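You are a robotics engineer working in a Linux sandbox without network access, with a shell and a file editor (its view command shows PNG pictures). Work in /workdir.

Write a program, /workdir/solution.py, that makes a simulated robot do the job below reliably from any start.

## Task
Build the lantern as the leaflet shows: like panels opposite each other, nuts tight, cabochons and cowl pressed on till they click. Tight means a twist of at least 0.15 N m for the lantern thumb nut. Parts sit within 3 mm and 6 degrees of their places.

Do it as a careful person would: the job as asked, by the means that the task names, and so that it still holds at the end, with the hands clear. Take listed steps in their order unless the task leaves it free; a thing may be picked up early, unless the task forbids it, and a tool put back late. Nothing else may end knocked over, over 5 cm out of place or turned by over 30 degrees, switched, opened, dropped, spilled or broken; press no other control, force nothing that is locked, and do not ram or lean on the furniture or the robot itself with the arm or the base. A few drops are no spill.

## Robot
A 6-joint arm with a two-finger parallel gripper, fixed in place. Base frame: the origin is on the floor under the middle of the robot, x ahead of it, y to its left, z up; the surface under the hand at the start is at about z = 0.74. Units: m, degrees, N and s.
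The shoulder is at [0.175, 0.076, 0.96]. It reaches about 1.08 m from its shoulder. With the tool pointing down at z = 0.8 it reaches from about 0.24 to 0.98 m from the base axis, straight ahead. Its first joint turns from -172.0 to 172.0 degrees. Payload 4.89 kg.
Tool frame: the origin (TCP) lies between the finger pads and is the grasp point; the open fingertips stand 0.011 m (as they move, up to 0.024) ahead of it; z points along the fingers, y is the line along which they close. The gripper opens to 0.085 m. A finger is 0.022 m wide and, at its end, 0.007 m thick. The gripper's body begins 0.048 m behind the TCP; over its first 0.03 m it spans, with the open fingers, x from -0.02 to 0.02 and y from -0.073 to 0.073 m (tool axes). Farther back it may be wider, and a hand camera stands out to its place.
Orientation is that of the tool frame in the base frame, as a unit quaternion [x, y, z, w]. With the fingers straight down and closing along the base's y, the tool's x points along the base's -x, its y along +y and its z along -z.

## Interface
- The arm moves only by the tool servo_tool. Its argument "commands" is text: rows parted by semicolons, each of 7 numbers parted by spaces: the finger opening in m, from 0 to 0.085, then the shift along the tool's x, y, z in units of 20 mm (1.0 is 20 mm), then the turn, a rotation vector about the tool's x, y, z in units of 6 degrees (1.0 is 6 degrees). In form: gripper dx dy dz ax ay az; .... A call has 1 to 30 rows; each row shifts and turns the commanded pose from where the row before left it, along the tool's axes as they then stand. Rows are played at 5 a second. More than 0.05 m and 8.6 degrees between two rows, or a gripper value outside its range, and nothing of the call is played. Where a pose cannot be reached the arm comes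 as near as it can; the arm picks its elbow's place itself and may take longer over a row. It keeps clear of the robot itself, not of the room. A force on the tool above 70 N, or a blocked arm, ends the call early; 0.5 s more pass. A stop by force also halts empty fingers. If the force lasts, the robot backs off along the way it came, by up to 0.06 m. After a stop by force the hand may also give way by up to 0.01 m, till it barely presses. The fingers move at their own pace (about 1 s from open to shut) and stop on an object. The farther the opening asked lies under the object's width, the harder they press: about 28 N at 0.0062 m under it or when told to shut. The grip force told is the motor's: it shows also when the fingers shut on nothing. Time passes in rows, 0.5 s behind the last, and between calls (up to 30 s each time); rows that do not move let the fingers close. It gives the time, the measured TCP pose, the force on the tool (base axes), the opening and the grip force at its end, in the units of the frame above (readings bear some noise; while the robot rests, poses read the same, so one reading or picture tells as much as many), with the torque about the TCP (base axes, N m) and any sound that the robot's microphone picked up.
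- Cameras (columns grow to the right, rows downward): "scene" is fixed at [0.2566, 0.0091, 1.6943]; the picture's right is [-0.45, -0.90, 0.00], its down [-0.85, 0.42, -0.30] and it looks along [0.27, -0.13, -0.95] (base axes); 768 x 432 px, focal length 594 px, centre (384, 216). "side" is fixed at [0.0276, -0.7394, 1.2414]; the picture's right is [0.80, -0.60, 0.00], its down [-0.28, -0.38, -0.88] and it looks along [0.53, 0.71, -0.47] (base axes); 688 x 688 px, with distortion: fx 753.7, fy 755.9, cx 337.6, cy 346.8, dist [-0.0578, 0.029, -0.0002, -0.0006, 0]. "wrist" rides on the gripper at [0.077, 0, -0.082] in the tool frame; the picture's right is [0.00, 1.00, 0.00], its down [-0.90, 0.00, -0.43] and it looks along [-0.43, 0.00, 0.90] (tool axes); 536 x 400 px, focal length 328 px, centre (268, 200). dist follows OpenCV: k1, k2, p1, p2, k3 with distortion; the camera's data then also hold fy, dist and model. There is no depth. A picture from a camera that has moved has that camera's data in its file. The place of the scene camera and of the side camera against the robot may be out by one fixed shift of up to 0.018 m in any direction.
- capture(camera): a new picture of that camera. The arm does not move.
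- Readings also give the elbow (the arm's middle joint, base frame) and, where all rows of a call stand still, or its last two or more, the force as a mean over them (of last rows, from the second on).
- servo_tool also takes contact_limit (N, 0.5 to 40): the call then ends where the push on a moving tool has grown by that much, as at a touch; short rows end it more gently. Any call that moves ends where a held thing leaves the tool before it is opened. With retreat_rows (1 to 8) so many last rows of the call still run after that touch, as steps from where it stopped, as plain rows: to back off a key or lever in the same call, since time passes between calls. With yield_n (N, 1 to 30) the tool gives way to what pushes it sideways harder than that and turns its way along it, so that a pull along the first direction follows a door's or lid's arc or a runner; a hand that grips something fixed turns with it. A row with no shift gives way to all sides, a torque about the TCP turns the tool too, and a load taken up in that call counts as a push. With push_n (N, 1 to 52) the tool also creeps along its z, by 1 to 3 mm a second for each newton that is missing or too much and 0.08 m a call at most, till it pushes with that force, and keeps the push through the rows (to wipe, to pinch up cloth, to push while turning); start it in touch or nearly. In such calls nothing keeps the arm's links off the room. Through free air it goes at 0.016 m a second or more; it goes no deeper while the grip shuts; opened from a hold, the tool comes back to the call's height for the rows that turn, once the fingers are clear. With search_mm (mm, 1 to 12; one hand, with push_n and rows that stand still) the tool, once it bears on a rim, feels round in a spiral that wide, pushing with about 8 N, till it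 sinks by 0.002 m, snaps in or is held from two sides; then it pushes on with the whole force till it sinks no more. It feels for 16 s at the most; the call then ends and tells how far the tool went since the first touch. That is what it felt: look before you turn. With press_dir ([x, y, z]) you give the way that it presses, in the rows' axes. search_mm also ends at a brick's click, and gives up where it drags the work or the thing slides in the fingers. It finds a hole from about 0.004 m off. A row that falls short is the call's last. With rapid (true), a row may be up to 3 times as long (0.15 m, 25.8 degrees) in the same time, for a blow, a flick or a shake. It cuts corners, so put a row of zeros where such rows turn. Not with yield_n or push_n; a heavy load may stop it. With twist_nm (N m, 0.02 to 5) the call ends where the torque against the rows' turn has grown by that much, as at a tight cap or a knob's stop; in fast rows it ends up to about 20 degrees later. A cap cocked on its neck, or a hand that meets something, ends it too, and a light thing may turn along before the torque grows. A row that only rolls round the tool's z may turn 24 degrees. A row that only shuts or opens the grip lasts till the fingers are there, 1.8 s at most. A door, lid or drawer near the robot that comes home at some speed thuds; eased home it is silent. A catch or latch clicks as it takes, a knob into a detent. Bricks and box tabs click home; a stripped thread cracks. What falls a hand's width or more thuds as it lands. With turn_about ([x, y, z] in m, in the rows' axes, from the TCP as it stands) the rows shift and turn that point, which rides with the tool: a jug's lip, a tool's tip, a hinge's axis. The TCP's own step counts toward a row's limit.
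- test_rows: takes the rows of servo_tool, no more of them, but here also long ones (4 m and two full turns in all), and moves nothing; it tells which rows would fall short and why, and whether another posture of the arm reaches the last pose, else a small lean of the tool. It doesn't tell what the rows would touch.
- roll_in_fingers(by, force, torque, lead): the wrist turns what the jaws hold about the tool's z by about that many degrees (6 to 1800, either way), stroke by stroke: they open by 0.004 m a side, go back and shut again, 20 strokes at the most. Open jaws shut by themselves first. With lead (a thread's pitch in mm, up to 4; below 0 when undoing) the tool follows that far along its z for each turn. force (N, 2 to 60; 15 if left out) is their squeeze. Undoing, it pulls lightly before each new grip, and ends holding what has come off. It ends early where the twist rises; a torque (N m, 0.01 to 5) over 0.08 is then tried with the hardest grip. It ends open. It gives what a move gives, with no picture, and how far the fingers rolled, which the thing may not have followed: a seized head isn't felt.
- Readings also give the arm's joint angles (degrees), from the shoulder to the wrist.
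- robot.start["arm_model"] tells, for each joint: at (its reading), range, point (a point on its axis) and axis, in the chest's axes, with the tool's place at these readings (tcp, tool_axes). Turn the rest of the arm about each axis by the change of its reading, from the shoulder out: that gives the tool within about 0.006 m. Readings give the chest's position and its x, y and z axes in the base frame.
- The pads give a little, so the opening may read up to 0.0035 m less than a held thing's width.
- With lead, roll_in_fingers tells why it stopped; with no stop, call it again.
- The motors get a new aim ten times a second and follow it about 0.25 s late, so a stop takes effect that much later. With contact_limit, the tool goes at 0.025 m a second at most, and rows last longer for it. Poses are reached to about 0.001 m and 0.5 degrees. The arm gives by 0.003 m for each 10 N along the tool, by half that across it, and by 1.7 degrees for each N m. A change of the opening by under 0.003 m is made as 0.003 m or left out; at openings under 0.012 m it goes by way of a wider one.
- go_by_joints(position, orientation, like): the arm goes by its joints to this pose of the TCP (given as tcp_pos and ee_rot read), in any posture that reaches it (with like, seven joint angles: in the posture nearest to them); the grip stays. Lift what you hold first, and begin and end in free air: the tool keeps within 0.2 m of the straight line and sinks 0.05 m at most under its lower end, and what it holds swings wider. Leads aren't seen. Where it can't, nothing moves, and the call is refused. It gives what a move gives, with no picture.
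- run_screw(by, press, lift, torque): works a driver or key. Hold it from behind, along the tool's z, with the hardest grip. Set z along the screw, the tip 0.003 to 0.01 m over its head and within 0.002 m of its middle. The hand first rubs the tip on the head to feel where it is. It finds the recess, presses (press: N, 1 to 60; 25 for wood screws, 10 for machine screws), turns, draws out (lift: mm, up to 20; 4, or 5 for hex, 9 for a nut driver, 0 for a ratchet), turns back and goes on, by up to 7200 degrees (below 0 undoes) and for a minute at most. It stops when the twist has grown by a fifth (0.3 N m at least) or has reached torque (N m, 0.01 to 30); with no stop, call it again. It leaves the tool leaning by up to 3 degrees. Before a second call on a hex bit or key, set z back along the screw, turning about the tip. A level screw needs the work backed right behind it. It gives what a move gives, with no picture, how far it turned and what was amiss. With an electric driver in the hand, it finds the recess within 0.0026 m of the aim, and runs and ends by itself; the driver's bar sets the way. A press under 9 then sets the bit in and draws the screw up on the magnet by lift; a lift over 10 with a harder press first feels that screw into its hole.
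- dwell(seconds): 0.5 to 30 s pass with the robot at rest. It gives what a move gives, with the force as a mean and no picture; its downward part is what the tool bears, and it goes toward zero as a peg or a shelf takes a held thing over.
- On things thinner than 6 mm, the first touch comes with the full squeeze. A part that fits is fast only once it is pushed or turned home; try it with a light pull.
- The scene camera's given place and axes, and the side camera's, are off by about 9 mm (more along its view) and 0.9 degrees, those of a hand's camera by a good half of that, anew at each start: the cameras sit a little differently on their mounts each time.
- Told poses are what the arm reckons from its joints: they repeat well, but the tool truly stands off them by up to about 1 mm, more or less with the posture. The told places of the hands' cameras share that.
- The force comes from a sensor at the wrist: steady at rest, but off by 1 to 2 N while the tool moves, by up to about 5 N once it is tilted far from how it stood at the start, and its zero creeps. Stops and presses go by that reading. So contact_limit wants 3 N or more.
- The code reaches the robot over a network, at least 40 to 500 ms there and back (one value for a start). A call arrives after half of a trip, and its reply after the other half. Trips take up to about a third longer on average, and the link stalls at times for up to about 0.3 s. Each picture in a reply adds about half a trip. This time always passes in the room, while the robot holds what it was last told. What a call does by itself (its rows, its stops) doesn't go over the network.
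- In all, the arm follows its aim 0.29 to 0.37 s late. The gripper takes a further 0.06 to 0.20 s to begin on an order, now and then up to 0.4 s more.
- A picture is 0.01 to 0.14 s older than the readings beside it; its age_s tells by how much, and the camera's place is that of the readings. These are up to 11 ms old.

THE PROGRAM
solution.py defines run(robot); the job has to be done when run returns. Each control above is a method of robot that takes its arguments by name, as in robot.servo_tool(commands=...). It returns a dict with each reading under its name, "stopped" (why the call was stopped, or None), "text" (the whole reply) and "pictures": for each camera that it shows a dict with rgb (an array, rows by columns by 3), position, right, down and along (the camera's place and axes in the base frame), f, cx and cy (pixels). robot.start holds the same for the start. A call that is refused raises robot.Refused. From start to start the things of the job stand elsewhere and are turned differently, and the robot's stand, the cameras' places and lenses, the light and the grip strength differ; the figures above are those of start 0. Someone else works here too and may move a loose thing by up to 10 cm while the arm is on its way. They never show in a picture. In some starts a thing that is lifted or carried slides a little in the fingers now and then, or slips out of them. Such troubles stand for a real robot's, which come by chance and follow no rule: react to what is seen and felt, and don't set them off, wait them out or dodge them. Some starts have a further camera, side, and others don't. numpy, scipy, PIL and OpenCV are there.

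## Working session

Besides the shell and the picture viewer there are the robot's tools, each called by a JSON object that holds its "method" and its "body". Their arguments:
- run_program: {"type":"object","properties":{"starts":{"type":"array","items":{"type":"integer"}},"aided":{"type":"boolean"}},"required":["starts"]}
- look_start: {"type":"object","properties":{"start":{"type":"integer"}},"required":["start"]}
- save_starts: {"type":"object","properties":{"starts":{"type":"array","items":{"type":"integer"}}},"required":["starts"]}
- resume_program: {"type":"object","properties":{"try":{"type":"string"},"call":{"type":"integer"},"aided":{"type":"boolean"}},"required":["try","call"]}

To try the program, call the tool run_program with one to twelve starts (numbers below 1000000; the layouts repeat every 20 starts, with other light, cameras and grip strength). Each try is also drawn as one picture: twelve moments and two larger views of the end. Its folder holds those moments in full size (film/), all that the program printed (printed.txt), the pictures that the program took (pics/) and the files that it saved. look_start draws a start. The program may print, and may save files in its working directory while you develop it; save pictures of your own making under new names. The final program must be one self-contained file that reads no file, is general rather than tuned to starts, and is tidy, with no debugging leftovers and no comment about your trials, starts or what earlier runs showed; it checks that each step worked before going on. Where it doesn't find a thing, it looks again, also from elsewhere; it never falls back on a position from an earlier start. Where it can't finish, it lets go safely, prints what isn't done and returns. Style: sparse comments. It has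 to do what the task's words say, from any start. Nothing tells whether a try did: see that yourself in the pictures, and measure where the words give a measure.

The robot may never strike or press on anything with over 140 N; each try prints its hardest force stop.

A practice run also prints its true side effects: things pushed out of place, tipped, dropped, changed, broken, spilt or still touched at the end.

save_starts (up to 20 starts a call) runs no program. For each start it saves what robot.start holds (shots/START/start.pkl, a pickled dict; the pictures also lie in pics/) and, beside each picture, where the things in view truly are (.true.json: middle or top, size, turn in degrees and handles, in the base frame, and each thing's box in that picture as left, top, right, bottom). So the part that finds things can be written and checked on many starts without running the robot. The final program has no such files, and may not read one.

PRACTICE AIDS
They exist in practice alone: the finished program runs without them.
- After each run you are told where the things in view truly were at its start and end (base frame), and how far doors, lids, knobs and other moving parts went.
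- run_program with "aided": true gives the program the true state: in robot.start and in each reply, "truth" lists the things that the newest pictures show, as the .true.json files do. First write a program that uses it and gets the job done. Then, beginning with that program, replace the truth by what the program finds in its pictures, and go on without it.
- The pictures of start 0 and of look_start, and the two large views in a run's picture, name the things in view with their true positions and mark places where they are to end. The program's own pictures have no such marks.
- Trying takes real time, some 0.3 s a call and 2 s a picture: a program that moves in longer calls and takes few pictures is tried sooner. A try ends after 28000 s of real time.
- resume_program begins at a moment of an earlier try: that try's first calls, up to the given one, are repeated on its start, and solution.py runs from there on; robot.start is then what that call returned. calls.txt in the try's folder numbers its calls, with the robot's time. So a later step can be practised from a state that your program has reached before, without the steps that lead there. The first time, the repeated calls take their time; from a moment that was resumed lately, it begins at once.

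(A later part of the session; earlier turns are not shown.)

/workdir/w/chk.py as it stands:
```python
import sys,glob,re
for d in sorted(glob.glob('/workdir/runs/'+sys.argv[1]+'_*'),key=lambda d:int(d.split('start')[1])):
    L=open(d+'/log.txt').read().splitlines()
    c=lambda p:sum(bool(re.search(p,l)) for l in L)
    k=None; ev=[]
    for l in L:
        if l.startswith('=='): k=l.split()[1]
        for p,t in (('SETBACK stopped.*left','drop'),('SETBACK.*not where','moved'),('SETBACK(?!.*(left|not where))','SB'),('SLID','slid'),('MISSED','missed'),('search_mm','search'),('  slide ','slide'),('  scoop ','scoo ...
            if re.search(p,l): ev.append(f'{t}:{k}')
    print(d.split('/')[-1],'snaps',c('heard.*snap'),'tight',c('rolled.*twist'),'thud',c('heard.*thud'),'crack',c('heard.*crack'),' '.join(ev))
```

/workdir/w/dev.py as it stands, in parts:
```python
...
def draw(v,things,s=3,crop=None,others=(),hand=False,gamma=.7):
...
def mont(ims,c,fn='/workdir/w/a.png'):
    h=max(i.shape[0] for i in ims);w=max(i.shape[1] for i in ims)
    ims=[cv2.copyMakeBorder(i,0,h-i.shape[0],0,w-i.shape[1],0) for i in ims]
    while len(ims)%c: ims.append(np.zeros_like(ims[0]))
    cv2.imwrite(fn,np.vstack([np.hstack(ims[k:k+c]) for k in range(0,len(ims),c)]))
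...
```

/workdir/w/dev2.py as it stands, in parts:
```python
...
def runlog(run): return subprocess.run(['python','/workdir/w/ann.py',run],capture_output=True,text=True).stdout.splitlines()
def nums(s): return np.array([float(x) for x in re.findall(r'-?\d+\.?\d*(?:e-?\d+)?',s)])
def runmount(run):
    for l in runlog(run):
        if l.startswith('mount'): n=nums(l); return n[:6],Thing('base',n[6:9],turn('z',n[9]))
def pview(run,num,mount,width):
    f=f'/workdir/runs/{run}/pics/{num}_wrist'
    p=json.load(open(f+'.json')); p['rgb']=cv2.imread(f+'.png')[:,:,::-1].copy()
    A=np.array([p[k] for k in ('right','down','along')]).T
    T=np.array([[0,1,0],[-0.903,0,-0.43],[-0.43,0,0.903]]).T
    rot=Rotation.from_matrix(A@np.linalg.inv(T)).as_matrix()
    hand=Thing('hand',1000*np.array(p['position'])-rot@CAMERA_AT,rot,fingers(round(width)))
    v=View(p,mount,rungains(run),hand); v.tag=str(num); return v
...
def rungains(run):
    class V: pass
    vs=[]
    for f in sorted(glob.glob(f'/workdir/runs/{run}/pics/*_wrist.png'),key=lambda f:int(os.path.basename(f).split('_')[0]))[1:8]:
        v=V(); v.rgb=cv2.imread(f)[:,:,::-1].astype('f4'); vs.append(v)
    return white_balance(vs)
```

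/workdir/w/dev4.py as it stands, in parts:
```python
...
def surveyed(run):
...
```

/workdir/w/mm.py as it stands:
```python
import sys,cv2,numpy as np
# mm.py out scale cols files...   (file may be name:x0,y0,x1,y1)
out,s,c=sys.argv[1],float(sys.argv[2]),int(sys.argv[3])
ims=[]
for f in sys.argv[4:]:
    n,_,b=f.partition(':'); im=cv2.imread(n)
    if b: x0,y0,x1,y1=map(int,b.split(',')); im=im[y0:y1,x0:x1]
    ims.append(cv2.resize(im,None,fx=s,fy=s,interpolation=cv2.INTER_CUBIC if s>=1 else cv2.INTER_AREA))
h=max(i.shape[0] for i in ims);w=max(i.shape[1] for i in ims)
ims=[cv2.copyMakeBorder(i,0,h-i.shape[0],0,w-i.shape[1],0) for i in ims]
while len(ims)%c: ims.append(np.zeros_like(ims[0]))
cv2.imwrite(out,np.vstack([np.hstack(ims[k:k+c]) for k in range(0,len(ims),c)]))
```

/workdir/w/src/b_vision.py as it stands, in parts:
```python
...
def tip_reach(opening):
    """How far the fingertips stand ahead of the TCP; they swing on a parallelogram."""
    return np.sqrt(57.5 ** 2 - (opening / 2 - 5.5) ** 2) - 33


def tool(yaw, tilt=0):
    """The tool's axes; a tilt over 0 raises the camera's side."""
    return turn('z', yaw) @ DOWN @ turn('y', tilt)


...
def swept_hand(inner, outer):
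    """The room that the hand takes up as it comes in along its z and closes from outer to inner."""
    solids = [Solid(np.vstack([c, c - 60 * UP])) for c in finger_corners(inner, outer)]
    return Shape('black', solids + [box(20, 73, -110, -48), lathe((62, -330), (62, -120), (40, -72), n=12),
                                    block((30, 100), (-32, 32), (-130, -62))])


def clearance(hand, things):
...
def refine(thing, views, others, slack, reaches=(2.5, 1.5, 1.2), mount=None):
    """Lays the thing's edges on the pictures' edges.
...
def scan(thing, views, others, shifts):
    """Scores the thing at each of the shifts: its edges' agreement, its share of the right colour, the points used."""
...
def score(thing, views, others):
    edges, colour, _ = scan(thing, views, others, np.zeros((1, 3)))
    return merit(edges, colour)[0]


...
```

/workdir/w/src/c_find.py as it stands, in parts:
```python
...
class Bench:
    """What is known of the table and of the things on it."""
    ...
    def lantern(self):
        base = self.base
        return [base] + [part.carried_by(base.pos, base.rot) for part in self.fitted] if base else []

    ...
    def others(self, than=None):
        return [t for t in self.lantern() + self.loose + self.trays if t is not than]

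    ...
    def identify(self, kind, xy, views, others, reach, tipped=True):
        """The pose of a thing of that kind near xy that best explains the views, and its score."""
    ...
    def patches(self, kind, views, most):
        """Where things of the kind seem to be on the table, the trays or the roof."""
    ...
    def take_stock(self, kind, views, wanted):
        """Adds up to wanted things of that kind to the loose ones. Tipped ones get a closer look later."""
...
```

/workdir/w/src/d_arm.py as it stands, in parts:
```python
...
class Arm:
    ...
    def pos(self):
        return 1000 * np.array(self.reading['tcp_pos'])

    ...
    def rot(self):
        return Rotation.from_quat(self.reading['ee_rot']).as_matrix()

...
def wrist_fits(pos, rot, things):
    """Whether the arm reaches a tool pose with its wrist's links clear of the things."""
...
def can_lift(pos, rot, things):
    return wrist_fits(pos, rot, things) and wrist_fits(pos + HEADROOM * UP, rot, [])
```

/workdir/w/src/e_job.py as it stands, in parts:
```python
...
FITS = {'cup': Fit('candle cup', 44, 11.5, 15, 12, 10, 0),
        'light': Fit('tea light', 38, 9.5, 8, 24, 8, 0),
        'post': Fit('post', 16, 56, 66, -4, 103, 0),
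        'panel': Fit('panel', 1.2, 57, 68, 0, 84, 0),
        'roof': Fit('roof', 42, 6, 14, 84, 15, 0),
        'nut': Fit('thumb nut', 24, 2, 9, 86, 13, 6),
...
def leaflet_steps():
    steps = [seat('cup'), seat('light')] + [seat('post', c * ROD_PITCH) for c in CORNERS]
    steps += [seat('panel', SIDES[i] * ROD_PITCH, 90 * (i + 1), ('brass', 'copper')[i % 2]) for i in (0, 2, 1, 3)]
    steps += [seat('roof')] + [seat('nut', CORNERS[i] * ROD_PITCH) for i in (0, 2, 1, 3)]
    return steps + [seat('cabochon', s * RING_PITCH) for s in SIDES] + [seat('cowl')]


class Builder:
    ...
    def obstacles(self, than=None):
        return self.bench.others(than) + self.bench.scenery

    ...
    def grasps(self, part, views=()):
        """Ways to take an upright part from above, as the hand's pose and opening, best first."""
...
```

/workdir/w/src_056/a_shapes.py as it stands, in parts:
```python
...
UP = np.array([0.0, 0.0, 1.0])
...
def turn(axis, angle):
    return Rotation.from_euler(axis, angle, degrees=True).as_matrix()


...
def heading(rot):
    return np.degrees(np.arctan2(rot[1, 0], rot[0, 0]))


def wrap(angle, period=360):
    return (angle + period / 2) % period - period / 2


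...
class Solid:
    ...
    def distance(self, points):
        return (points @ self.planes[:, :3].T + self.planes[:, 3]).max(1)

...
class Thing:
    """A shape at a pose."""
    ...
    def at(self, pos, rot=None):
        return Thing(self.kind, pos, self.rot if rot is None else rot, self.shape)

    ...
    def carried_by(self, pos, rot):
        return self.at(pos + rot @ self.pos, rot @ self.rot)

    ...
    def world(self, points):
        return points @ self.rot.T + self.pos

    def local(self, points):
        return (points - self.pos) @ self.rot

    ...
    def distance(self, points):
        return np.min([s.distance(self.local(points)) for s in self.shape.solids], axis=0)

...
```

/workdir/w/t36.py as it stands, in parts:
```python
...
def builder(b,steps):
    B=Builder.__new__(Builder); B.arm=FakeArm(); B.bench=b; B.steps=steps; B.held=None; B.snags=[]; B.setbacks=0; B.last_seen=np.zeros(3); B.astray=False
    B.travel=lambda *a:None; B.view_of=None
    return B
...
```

```bash
cd /workdir/runs/057_start86; python ../../w/mm.py ../../w/m0.png 0.6 5 $(for n in 076 078 081 090 098 100 103 111 120 123 125 133 142 144 146 154 164 166 169 173; do echo pics/${n}_wrist.png; done)
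```

```text
(no output)
```

View /workdir/w/m0.png

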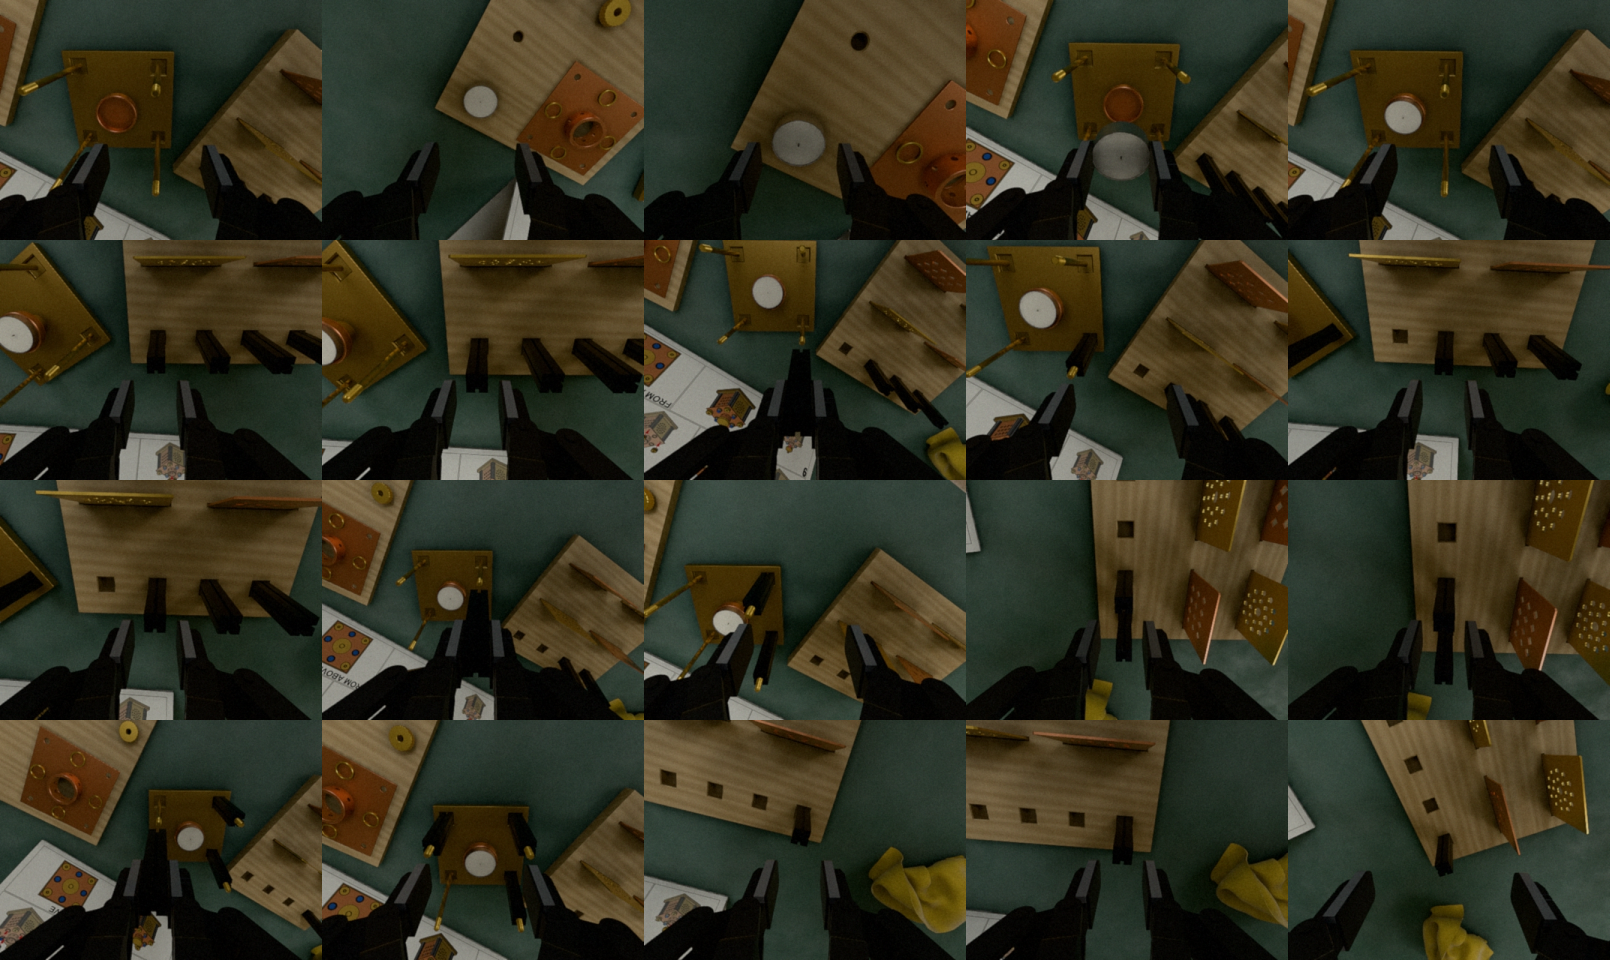

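```bash
cd /workdir/runs/057_start86; python ../../w/mm.py ../../w/m0.png 0.72 4 $(for n in 164 173 176 178 180 182 190 199 201 212 221 234 243 256 264 279; do echo pics/${n}_wrist.png; done); python - <<'EOF'
import cv2,numpy as np
im=cv2.imread('/workdir/w/m0.png'); cv2.imwrite('/workdir/w/m0.png',(255*(im/255.)**.6).astype('u1'))
EOF
sed -n '166,202p' calls.txt | awk '{printf "%s:%s:%s ", $1,$2,substr($4,1,3)}'
```

```text
166:357.5:ser 167:357.7:cap 168:360.8:ser 169:361.0:cap 170:363.1:ser 171:363.4:cap 172:365.3:ser 173:367.9:ser 174:370.6:ser 175:372.5:ser 176:374.4:ser 177:376.7:ser 178:378.8:ser 179:379.1:cap 180:381.4:ser 181:388.3:ser 182:390.6:ser 183:392.5:ser 184:394.4:ser 185:396.1:ser 186:397.8:ser 187:398.1:cap 188:401.3:ser 189:401.5:cap 190:403.6:ser 191:403.9:cap 192:405.8:ser 193:408.4:ser 194:411.1:ser 195:413.0:ser 196:414.9:ser 197:417.2:ser 198:420.1:ser 199:420.4:cap 200:422.7:ser 201:429.6:ser 202:431.9:ser 
```

View /workdir/w/m0.png

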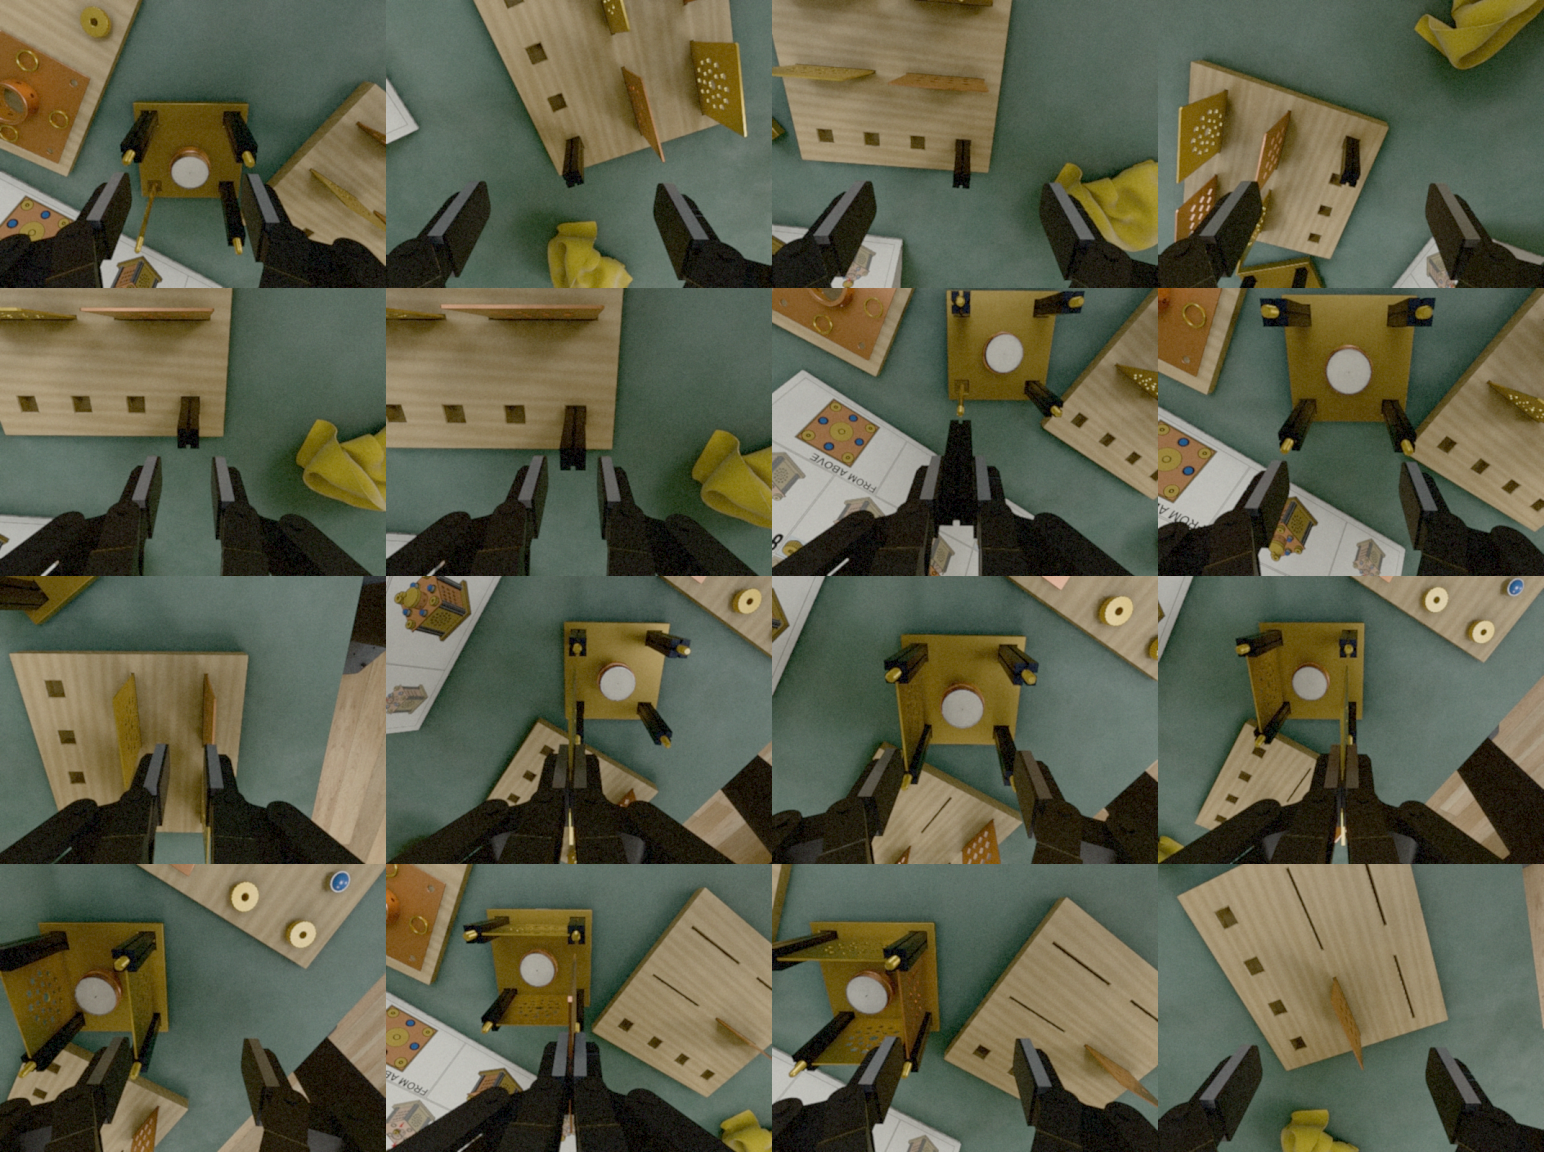

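```bash
cd /workdir/runs/057_start86; python ../../w/mm.py ../../w/m0.png 0.72 4 $(for n in 281 286 290 295 303 312 314 316 320 324 327 331 341 344 353 355; do echo pics/${n}_wrist.png; done); python - <<'EOF'
import cv2,numpy as np
im=cv2.imread('/workdir/w/m0.png'); cv2.imwrite('/workdir/w/m0.png',(255*(im/255.)**.6).astype('u1'))
EOF
sed -n '232,320p' calls.txt | awk '{printf "%s:%s:%s ", $1,$2,substr($4,1,3)}'
```

```text
232:487.9:ser 233:490.4:ser 234:493.1:ser 235:495.0:ser 236:496.9:ser 237:498.5:ser 238:499.8:ser 239:501.9:ser 240:503.8:ser 241:504.1:cap 242:507.1:ser 243:507.5:cap 244:510.7:ser 245:511.0:cap 246:513.9:ser 247:514.2:cap 248:517.4:ser 249:517.7:cap 250:520.6:ser 251:520.8:cap 252:552.8:ser 253:553.1:cap 254:555.1:ser 255:555.4:cap 256:557.3:ser 257:559.9:ser 258:562.6:ser 259:564.3:ser 260:566.2:ser 261:568.5:ser 262:571.4:ser 263:571.7:cap 264:574.0:ser 265:580.9:ser 266:583.0:ser 267:584.7:ser 268:586.6:ser 269:588.8:ser 270:590.5:ser 271:590.7:cap 272:593.3:ser 273:593.6:cap 274:596.6:ser 275:596.9:cap 276:600.1:ser 277:600.4:cap 278:602.4:ser 279:602.7:cap 280:605.9:ser 281:606.2:cap 282:609.3:ser 283:609.5:cap 284:641.3:ser 285:641.6:cap 286:644.5:ser 287:644.7:cap 288:648.0:ser 289:648.2:cap 290:678.6:tes 291:682.5:ser 292:685.0:ser 293:688.2:ser 294:690.0:ser 295:691.9:ser 296:694.1:ser 297:695.7:ser 298:695.9:cap 299:698.1:ser 300:700.0:ser 301:700.3:cap 302:710.1:ser 303:711.6:ser 304:711.8:cap 305:713.5:ser 306:715.4:ser 307:717.4:ser 308:719.1:ser 309:719.3:cap 310:721.9:ser 311:722.1:cap 312:725.2:ser 313:725.4:cap 314:728.7:ser 315:729.0:cap 316:731.7:ser 317:732.0:cap 318:734.4:ser 319:734.7:cap 320:737.1:ser 
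```

View /workdir/w/m0.png

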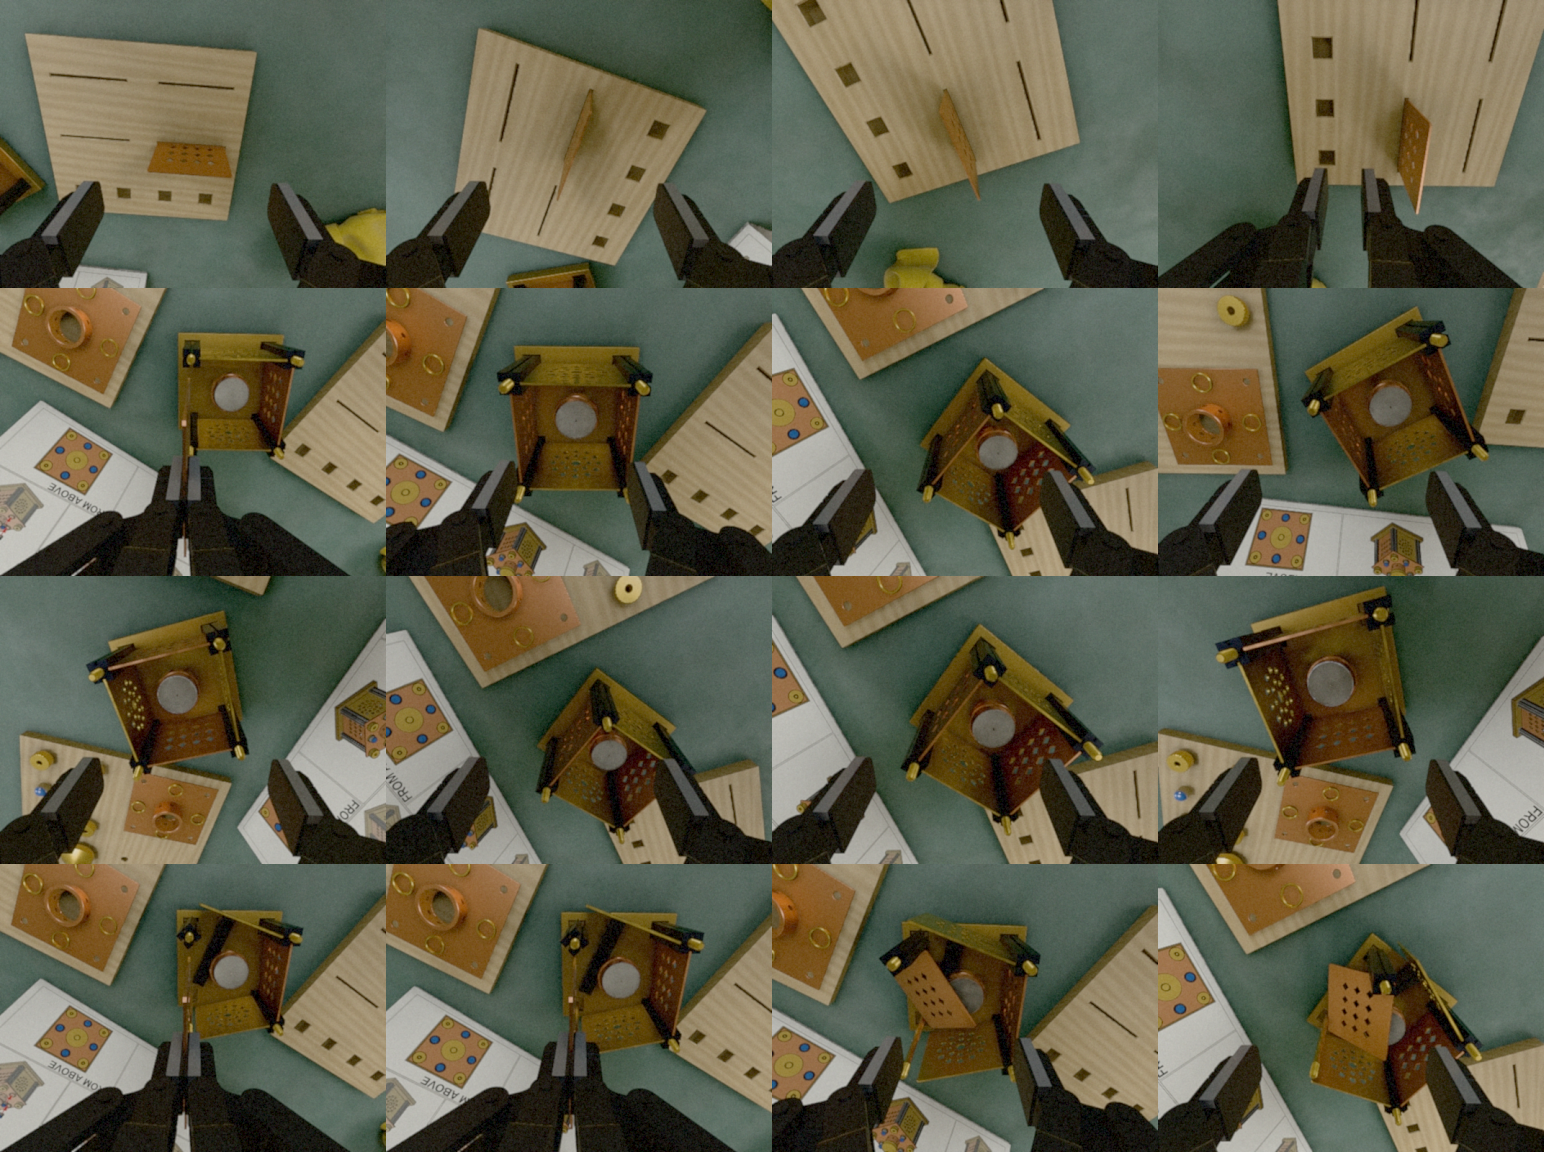

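```bash
cd /workdir/w; cat > t44.py <<'EOF'
exec(open('/workdir/w/dev4.py').read().split("if __name__")[0])
mount,base=runmount('058_start86'); run='057_start86'
b=Bench(); b.base=base; st=leaflet_steps()
vs=[pview(run,n,mount,w) for n,w in ((312,60),(314,85),(316,85),(320,85),(324,85),(327,85),(331,85))]
b.fitted=st[:8]
whole=refine(b.whole(),vs[1:4],[],[1,1,0,0,0,1],(4,2.5,1.5,1.2)); b.base=base.at(whole.pos,whole.rot); print(b.base.pos,heading(b.base.rot))
for place in st[8:10]:
    t=place.carried_by(b.base.pos,b.base.rot); print(t.pos)
    b.fitted=st[:8]+[p for p in st[8:10] if p is not place]
    for v in vs:
        e,c,n=scan(t,[v],b.others(),np.arange(-1,5,1.)[:,None]*UP); print(v.tag,e.round(2),c.round(2)[:2],n)
    seen=refine(t,vs[1:],b.others(),[2,2,2,3,3,3],(4,2.5,1.5,1.2)); print('refined',seen.pos-t.pos,seen.middle-t.middle,seen.tilt,heading(seen.rot@t.rot.T),score(seen,vs[1:],b.others()))
    if t.pos[1]<-140: mont([draw(v,[t],s=2,crop=(t.middle,100),others=b.others(),gamma=.55) for v in vs],4,'/workdir/w/m0.png')
EOF
python t44.py; cd ../runs; for d in 056_* 052_*; do awk '/^==/{k=$2} /in place/&&k=="panel"{printf "%s ",$4}' $d/log.txt; done | tr ' ' '\n' | sort -n | tr '\n' ' '
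```

```text
[ 657.18 -121.75  753.95] 29.32066187634549
[635.15 -82.52 753.95]
312 [0.48 0.49 0.49 0.5  0.51 0.51] [0.12 0.15] 77
314 [0.47 0.46 0.42 0.35 0.2  0.05] [0.04 0.04] 55
316 [0.54 0.53 0.53 0.54 0.54 0.52] [0.04 0.06] 100
320 [0.55 0.54 0.54 0.54 0.53 0.51] [0.87 0.89] 112
324 [0.55 0.57 0.53 0.46 0.33 0.14] [0.05 0.07] 50
327 [0.44 0.45 0.44 0.42 0.32 0.17] [0.04 0.09] 67
331 [0.6  0.6  0.6  0.6  0.6  0.59] [0.95 0.97] 113
refined [ 0.06 -1.71 -0.26] [ 0.3  -0.55 -0.27] 1.6442718938217176 0.02409396557196702 0.43145915628359344
[ 679.22 -160.99  753.95]
312 [0.56 0.56 0.56 0.55 0.52 0.48] [0.23 0.25] 98
314 [0.6  0.6  0.57 0.54 0.52 0.48] [0.11 0.11] 95
316 [0.51 0.53 0.53 0.53 0.52 0.5 ] [0.13 0.13] 94
320 [0.62 0.61 0.58 0.52 0.42 0.28] [0.62 0.62] 95
324 [0.56 0.55 0.53 0.5  0.46 0.43] [0.09 0.08] 92
327 [0.59 0.6  0.59 0.56 0.52 0.48] [0.09 0.13] 103
331 [0.54 0.56 0.55 0.5  0.43 0.3 ] [0.57 0.59] 105
refined [-1.09 -0.47 -0.54] [-0.01 -0.   -0.56] 1.6249406020112123 0.1909198218011062 0.37638681112230965
0.23 0.24 0.25 0.28 0.28 0.29 0.3 0.3 0.32 0.32 0.32 0.32 0.33 0.33 0.34 0.35 0.39 0.4 0.4 0.4 0.41 0.41 0.43 0.45 0.46 0.47 0.47 0.47 0.47 0.48 0.48 0.49 0.5 0.5 0.5 0.51 0.51 0.51 0.52 0.52 0.53 0.53 0.53 0.54 0.54 0.54 0.55 0.56 0.56 0.56 0.57 0.57 0.58 0.59 0.6 0.61 0.61 0.62 0.62 0.62 0.62 0.63 0.63 0.63 0.63 0.64 0.64 0.65 0.65 0.65 0.66 0.66 0.66 0.66 0.66 0.66 0.66 0.66 0.66 0.66 0.66 0.67 0.67 0.67 0.67 0.67 0.67 0.68 0.68 0.68 0.69 0.69 0.7 0.7 0.7 0.7 0.71 0.71 0.71 0.72 0.72 0.73 0.73 0.74 0.75 0.75 0.75 0.76 0.77 0.79 
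```

View /workdir/w/m0.png

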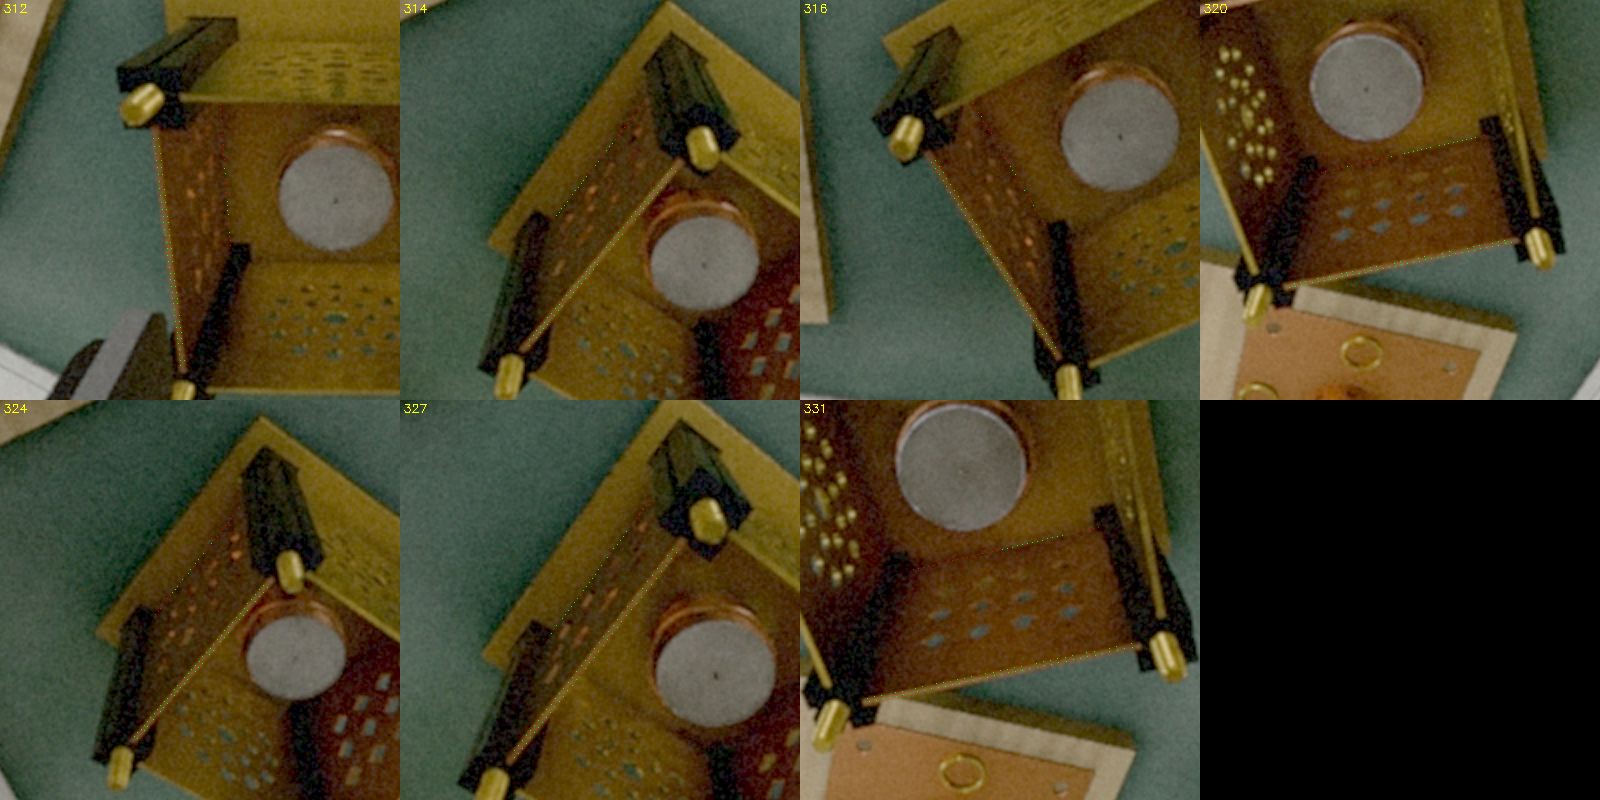

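```bash
cd /workdir/w; cat > t45.py <<'EOF'
exec(open('/workdir/w/dev4.py').read().split("if __name__")[0])
for run in sorted(os.path.basename(d) for p in sys.argv[1:] for d in glob.glob(f'/workdir/runs/{p}_*')):
    px=[]
    for f in sorted(glob.glob(f'/workdir/runs/{run}/pics/*_wrist.png'),key=lambda f:int(os.path.basename(f).split('_')[0]))[1:8]:
        px.append(cv2.blur(cv2.imread(f)[:,:,::-1].astype('f4'),(8,8))[::8,::8].reshape(-1,3))
    px=np.vstack(px); r,g,b=px.T; t=px[(g > 0.96 * r) & (g > 0.9 * b) & (g > 25) & (g < 130)]
    print(run[4:].replace('start',''),np.median(t,0).round().astype(int),end=' | ')
im=cv2.imread('/workdir/runs/057_start86/pics/314_wrist.png')[:,:,::-1]
print(); print('panel',im[180:190,258:264].mean((0,1)),'post',im[140:150,298:302].mean((0,1)))
EOF
python t45.py 037 052 056 057
```

```text
50 [57 78 73] | 51 [55 71 61] | 52 [46 62 51] | 53 [53 73 66] | 54 [53 68 58] | 55 [47 69 62] | 56 [57 74 60] | 57 [52 67 56] | 58 [51 65 55] | 59 [58 72 61] | 60 [45 57 45] | 7 [53 69 61] | 61 [66 81 69] | 62 [51 70 60] | 63 [53 70 62] | 64 [55 68 56] | 65 [65 83 73] | 66 [67 87 75] | 67 [54 65 54] | 68 [58 74 63] | 69 [65 85 77] | 77 [59 78 65] | 78 [48 70 64] | 79 [61 75 64] | 62 [51 70 60] | 70 [63 75 62] | 71 [65 81 70] | 72 [52 69 56] | 73 [53 66 55] | 74 [61 76 64] | 75 [60 77 65] | 76 [71 84 71] | 78 [48 70 64] | 80 [66 80 70] | 81 [59 73 60] | 82 [66 82 68] | 83 [50 65 57] | 84 [46 63 54] | 85 [52 69 59] | 86 [45 59 49] | 87 [63 77 64] | 88 [59 74 60] | 89 [64 77 63] | 90 [54 67 55] | 91 [64 80 68] | 92 [63 77 65] | 93 [52 65 54] | 94 [61 78 68] | 
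panel [25.2  12.23  1.08] post [8.25 6.2  1.3 ]
```

```bash
cd /workdir/runs; for k in cup light post roof nut cabochon cowl; do echo -n "$k in place: "; for d in 037_* 056_* 052_* 058_*; do awk -v K=$k '/^==/{k=$2} /in place/&&k==K{printf "%s ",$4}' $d/log.txt; done | tr ' ' '\n' | sort -n | head -8 | tr '\n' ' '; echo; done; for k in cup light post panel roof nut cabochon cowl; do echo -n "$k confirm: "; cat 037_*/log.txt 056_*/log.txt 052_*/log.txt 058_*/log.txt | awk -v K=$k '$1=="confirm"&&$2==K{print $NF}' | sort -n | head -14 | tr '\n' ' '; echo; done
cd ../w; cat > t46.py <<'EOF'
exec(open('/workdir/w/dev4.py').read().split("if __name__")[0])
for run in sys.argv[1:]:
    mount,base=runmount(run); b=Bench(); b.base=base; st=leaflet_steps(); k=-1; out=[]; L=runlog(run)
    if any('SETBACK' in l for l in L[:[i for i,l in enumerate(L) if l.startswith('== roof')][0]]): continue
    for l in L:
        if l.startswith('=='): k+=1; vs=[]
        if k>9: break
        if l.startswith('look'): last=(l.split('#')[1],float(l.split()[1]))
        if l.startswith('  lantern'): n=nums(l); b.base=Thing('base',n[:3],turn('z',n[3]))
        if l.startswith('  in place') and k>=5 and last[1]<80:
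            v=pview(run,last[0],mount,last[1]); row=[]
            for p in st[6:10]:
                t=p.carried_by(b.base.pos,b.base.rot); b.fitted=st[:6]
                e,c,n=scan(t,[v],b.others(),np.arange(-1,28,.5)[:,None]*UP); row.append((round(float(e[:10].max()),2),round(float(e.max()),2),round(float(c[2]),1)))
            print(run[9:],k-5,sorted(row,reverse=True))
EOF
export OMP_NUM_THREADS=1 OPENBLAS_NUM_THREADS=1; python t46.py 056_start{62,71,72,73,74,75,76,80,81} 052_start{61,63,64,66,68} > o0.txt; python - <<'EOF'
import ast,numpy as np
P=[];A=[]
for l in open('/workdir/w/o0.txt'):
    r,k,rest=l.split(' ',2); row=ast.literal_eval(rest); k=int(k)
    if k in(0,1): 
        P+=row[:k]; A+=row[k:]
    else: A+=row[k:] if k<4 else []; P+=row[:1]
print('present',np.sort([p[0] for p in P])[:15]); print('absent low rises',np.sort([p[0] for p in A])[-15:]); print('absent any rise',np.sort([p[1] for p in A])[-15:],len(A))
EOF
```

```text
cup in place: 0.64 0.66 0.67 0.67 0.68 0.68 0.68 0.68 
light in place: 0.82 0.82 0.82 0.82 0.83 0.83 0.83 0.83 
post in place: 0.45 0.45 0.46 0.47 0.47 0.47 0.48 0.48 
roof in place: 0.69 0.7 0.7 0.7 0.71 0.71 0.71 0.71 
nut in place: 0.39 0.41 0.42 0.43 0.43 0.43 0.44 0.44 
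cabochon in place: 0.62 0.62 0.62 0.63 0.63 0.64 0.64 0.64 
cowl in place: 0.51 0.53 0.53 0.54 0.55 0.56 0.56 0.57 
cup confirm: 0.58 0.59 0.59 0.6 0.6 0.61 0.61 0.61 0.61 0.61 0.61 0.62 0.63 0.63 
light confirm: -0.01 -0.0 0.66 0.67 0.67 0.67 0.69 0.71 0.71 0.71 0.71 0.72 0.72 0.72 
post confirm: 0.33 0.37 0.6 0.6 0.62 0.63 0.63 0.63 0.64 0.64 0.64 0.64 0.64 0.65 
panel confirm: 0.5 0.51 0.53 0.53 0.55 0.56 0.57 0.57 0.58 0.58 0.58 0.59 0.59 0.59 
roof confirm: 0.53 0.57 0.58 0.58 0.59 0.6 0.61 0.61 0.61 0.62 0.62 0.62 0.62 0.63 
nut confirm: -0.01 -0.0 -0.0 -0.0 0.0 0.01 0.42 0.44 0.45 0.45 0.46 0.46 0.47 0.47 
cabochon confirm: -0.0 0.0 0.01 0.61 0.61 0.62 0.62 0.63 0.63 0.63 0.63 0.63 0.63 0.64 
cowl confirm: -0.0 0.0 0.01 0.5 0.52 0.52 0.53 0.53 0.54 0.54 0.54 0.54 0.54 0.55 
present [0.49 0.5  0.51 0.52 0.54 0.55 0.55 0.56 0.56 0.58 0.58 0.59 0.59 0.59
 0.61]
absent low rises [0.11 0.11 0.12 0.12 0.13 0.14 0.14 0.16 0.18 0.21 0.22 0.22 0.28 0.37
 0.43]
absent any rise [0.33 0.33 0.35 0.37 0.38 0.38 0.42 0.45 0.46 0.48 0.49 0.49 0.54 0.55
 0.61] 130
```

```bash
cd /workdir/w; grep -B3 -A8 'confirm post.* 0.33$' ../runs/058_start86/log.txt | grep -v look | cut -c1-120; ls ../runs/057_start87/pics | grep wrist.png | sed 's/_wrist.png//' | tail -42 | tr '\n' ' '; cat > t47.py <<'EOF'
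exec(open('/workdir/w/t36.py').read().split("if __name__=='__main__':\n  mount")[0])
mount,b=surveyed('058_start87'); run='057_start87'; st=leaflet_steps()
b.fitted=st[:10]; b.loose=[t for t in b.loose if t.kind in('nut','cabochon','cowl')]
ns=[os.path.basename(f).split('_')[0] for f in sorted(glob.glob(f'/workdir/runs/{run}/pics/*_wrist.png'))][-3:]
vs=[pview(run,n,mount,85) for n in ns]
B=builder(b,st[10:])
roof,good=b.identify('roof',np.array([722,-315.]),vs,b.others(),6); print(roof.pos,roof.tilt,heading(roof.rot),good,b.base.pos,heading(b.base.rot))
b.loose.append(roof); print('grasps',len(B.grasps(roof)))
fit=FITS['roof']; pos=np.array([*roof.pos[:2],roof.pos[2]+fit.tips+tip_reach(fit.width)])
for yaw in wrap(heading(roof.rot) + np.arange(15, 360, 30)):
    h=Thing('hand',pos,tool(yaw),swept_hand(42,48))
    print(round(yaw),round(clearance(h,[t for t in B.obstacles(roof) if t.top>roof.pos[2]+5]),1),round(clearance(h,b.scenery),1),can_lift(pos,tool(yaw),b.scenery),wrist_fits(pos,tool(yaw),[]),[round(float(s.distance(h.local(np.vstack([t.world(t.shape.skin) for t in b.lantern()]))).min())) for s in h.shape.solids])
mont([draw(v,[roof],s=1,others=b.others()) for v in vs],3,'/workdir/w/m0.png')
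EOF
export OMP_NUM_THREADS=1 OPENBLAS_NUM_THREADS=1; python t47.py
```

```text
  confirm post [689.89 182.92 757.95] [-0.84 -0.79  0.01] 0.0 -1.1 0.37
  confirm post [691.61 182.74 757.98] [ 1.72 -0.18  0.03] 0.0 -0.3 0.33
SETBACK the post is not where it was 267.9 [689.8 182.9 880.6] 28.1
  found post [689.64 182.61 743.81] 0 0.73 True
  confirm post [689.34 182.64 743.73] [-0.3   0.04 -0.08] 0.0 -3.7 0.64
281 283 292 300 302 304 315 317 319 322 324 326 330 332 334 338 340 343 347 349 351 355 357 359 364 366 368 372 374 376 380 382 384 389 391 393 397 399 401 405 407 410 [ 727.12 -318.02  740.71] 8.537736462515939e-07 4.7238122262942674 0.3785196467469891 [ 666.53 -206.89  754.52] 4.04
grasps 4
20 -10.9 50 True True [17, 69, 17, 78, -10, 76, -11, 21, 32]
50 -5.6 50 True True [17, 51, 18, 60, 4, 63, 3, 21, 49]
80 5.8 50 True True [29, 39, 30, 43, 27, 43, 27, 21, 70]
110 1.8 48.4 True True [40, 37, 43, 39, 41, 38, 40, 21, 78]
140 -6.2 50 False False [43, 19, 49, 21, 52, 24, 23, 21, 73]
170 -6.2 42.9 False False [58, 17, 66, 17, 64, -4, -5, 21, 45]
-160 -10.9 35.4 True True [69, 17, 78, 17, 76, -10, -11, 21, 28]
-130 -5.6 50 True True [51, 17, 60, 18, 63, 4, 3, 21, 11]
-100 -10.2 50 True True [39, 29, 43, 30, 43, 27, 27, 21, -10]
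-70 -22.3 48.4 True True [37, 40, 39, 43, 38, 41, 40, 21, -22]
-40 -6.4 50 True True [19, 43, 21, 49, 24, 52, 23, 21, -6]
-10 -6.2 50 True True [17, 58, 17, 66, -4, 64, -5, 21, 6]
```

View /workdir/w/m0.png

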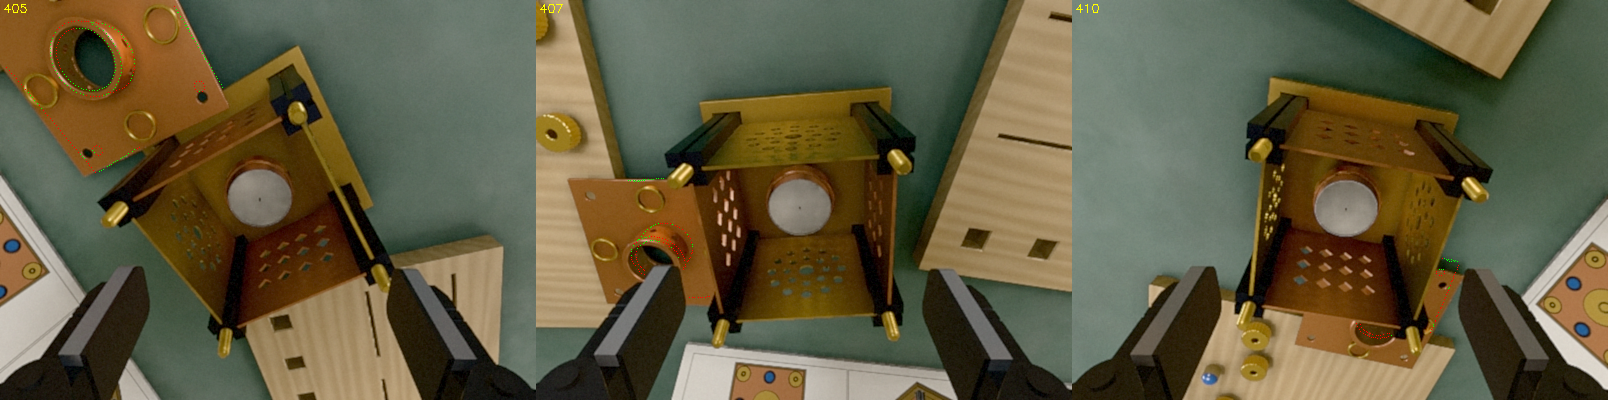

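```bash
cd /workdir/w; for n in 011 012 013 014 015 016 017 018 019 020 021 022 023 024 025 026 027 028 029 030 031 032 033 034 035 036 037 038 039 040 052 056; do python chk.py $n 2>/dev/null | grep ':roof' | sed 's/snaps.*crack . //' | awk '{s=$1; for(i=2;i<=NF;i++) if($i~/roof/) s=s" "$i; print s}'; done; cat x_drop.py; cat > t48.py <<'EOF'
exec(open('/workdir/w/t36.py').read().split("if __name__=='__main__':\n  mount")[0])
mount,b=surveyed('058_start87'); run='057_start87'; st=leaflet_steps()
b.fitted=st[:10]; b.loose=[t for t in b.loose if t.kind in('nut','cabochon','cowl')]
vs=[pview(run,n,mount,85) for n in (315,317,319)]
n=len(b.loose); print(b.patches('roof',vs,5)); b.take_stock('roof',vs,1)
mont([draw(v,b.loose[n:],s=1) for v in vs],3,'/workdir/w/m0.png')
EOF
export OMP_NUM_THREADS=1 OPENBLAS_NUM_THREADS=1; python t48.py
```

```text
015_start24 slid:roof
018_start27 slid:roof search:roof slid:roof search:roof search:roof SB:roof search:roof search:roof search:roof SB:roof missed:roof search:roof search:roof search:roof SB:roof search:roof search:roof search:roof SB:roof missed:roof search:roof search:roof search:roof SB:roof search:roof search:roof search:roof slid:roof SB:roof search:roof search:roof search:roof SB:roof search:roof search:roof search:roof SB:roof missed:roof search:roof search:roof search:roof SB:roof missed:roof setdown:roof
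018_start30 search:roof
018_start32 drop:roof
038_start0 SB:roof SB:roof SB:roof SB:roof SB:roof SB:roof SB:roof SB:roof SB:roof setdown:roof
038_start1 SB:roof SB:roof SB:roof SB:roof SB:roof SB:roof SB:roof SB:roof SB:roof setdown:roof
039_start3 setdown:roof moved:roof
039_start9 setdown:roof moved:roof


def run(robot):
    B = Builder(robot); arm = B.arm
    rng = np.random.default_rng(int(abs(1e4 * np.sum(robot.start['tcp_pos']))) + int(robot.start['pictures']['wrist']['rgb'].sum()) % 1000)
    state = dict(left=None, drops=0)
    play, lift = arm.play, B.lift

    def my_play(rows, **options):
        if state['left'] is None:
            return play(rows, **options)
        if state['left'] >= len(rows):
            state['left'] -= len(rows)
            return play(rows, **options)
        n, state['left'] = state['left'], None
        rows = list(rows[:n + 3]) + [np.zeros(6)] * 2
        text = arm.commands(rows).split(';')
        text = [t if i < n else '0.014 ' + t.split(' ', 1)[1] for i, t in enumerate(text)]
        arm.reading = robot.servo_tool(commands=';'.join(text))
        arm.take_up(); arm.set_opening(0)
        state['drops'] += 1
        log('DROP', arm.pos, arm.reading['t'], arm.width)
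        return 'dropped on purpose'

    def armed_lift():
        if B.held.kind == 'panel' and not state.get(len(B.bench.fitted)) and state['drops'] < 3:
            state[len(B.bench.fitted)] = True
            state['left'] = int(rng.integers(4, 19))
        lift()

    arm.play, B.lift = my_play, armed_lift
    bring, done = B.bring, set()

    def my_bring(place):
        k = len(B.bench.fitted)
        if False and k not in done:
            done.add(k)
            a = rng.uniform(0, 6.28); d = rng.uniform(8, 100)
            b = B.bench.base
            B.bench.base = b.at(b.pos + [d * np.cos(a), d * np.sin(a), 0], turn('z', rng.uniform(-30, 30)) @ b.rot)
            log('CORRUPT', b.pos, heading(b.rot), d, B.bench.base.pos, heading(B.bench.base.rot))
        bring(place)

    B.bring = my_bring
    first = int(rng.integers(6, 9))
    for k in range(6, first):
        state[k] = True
    fit = B.fit

    def my_fit():
        if len(B.bench.fitted) >= 10:
            raise Setback('harness done')
        fit()

    B.fit = my_fit
    for stage in (B.build, B.withdraw):
        try:
            stage()
        except Exception as setback:
            print('Stopped:', setback)
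    print('left', len(B.steps), 'drops', state['drops'])
[array([ 712., -334.]), array([ 708., -266.]), array([ 666., -194.]), array([ 770., -298.]), array([ 772., -366.])]
  found roof [ 662.12 -202.65  754.37] 0 0.56 True
```

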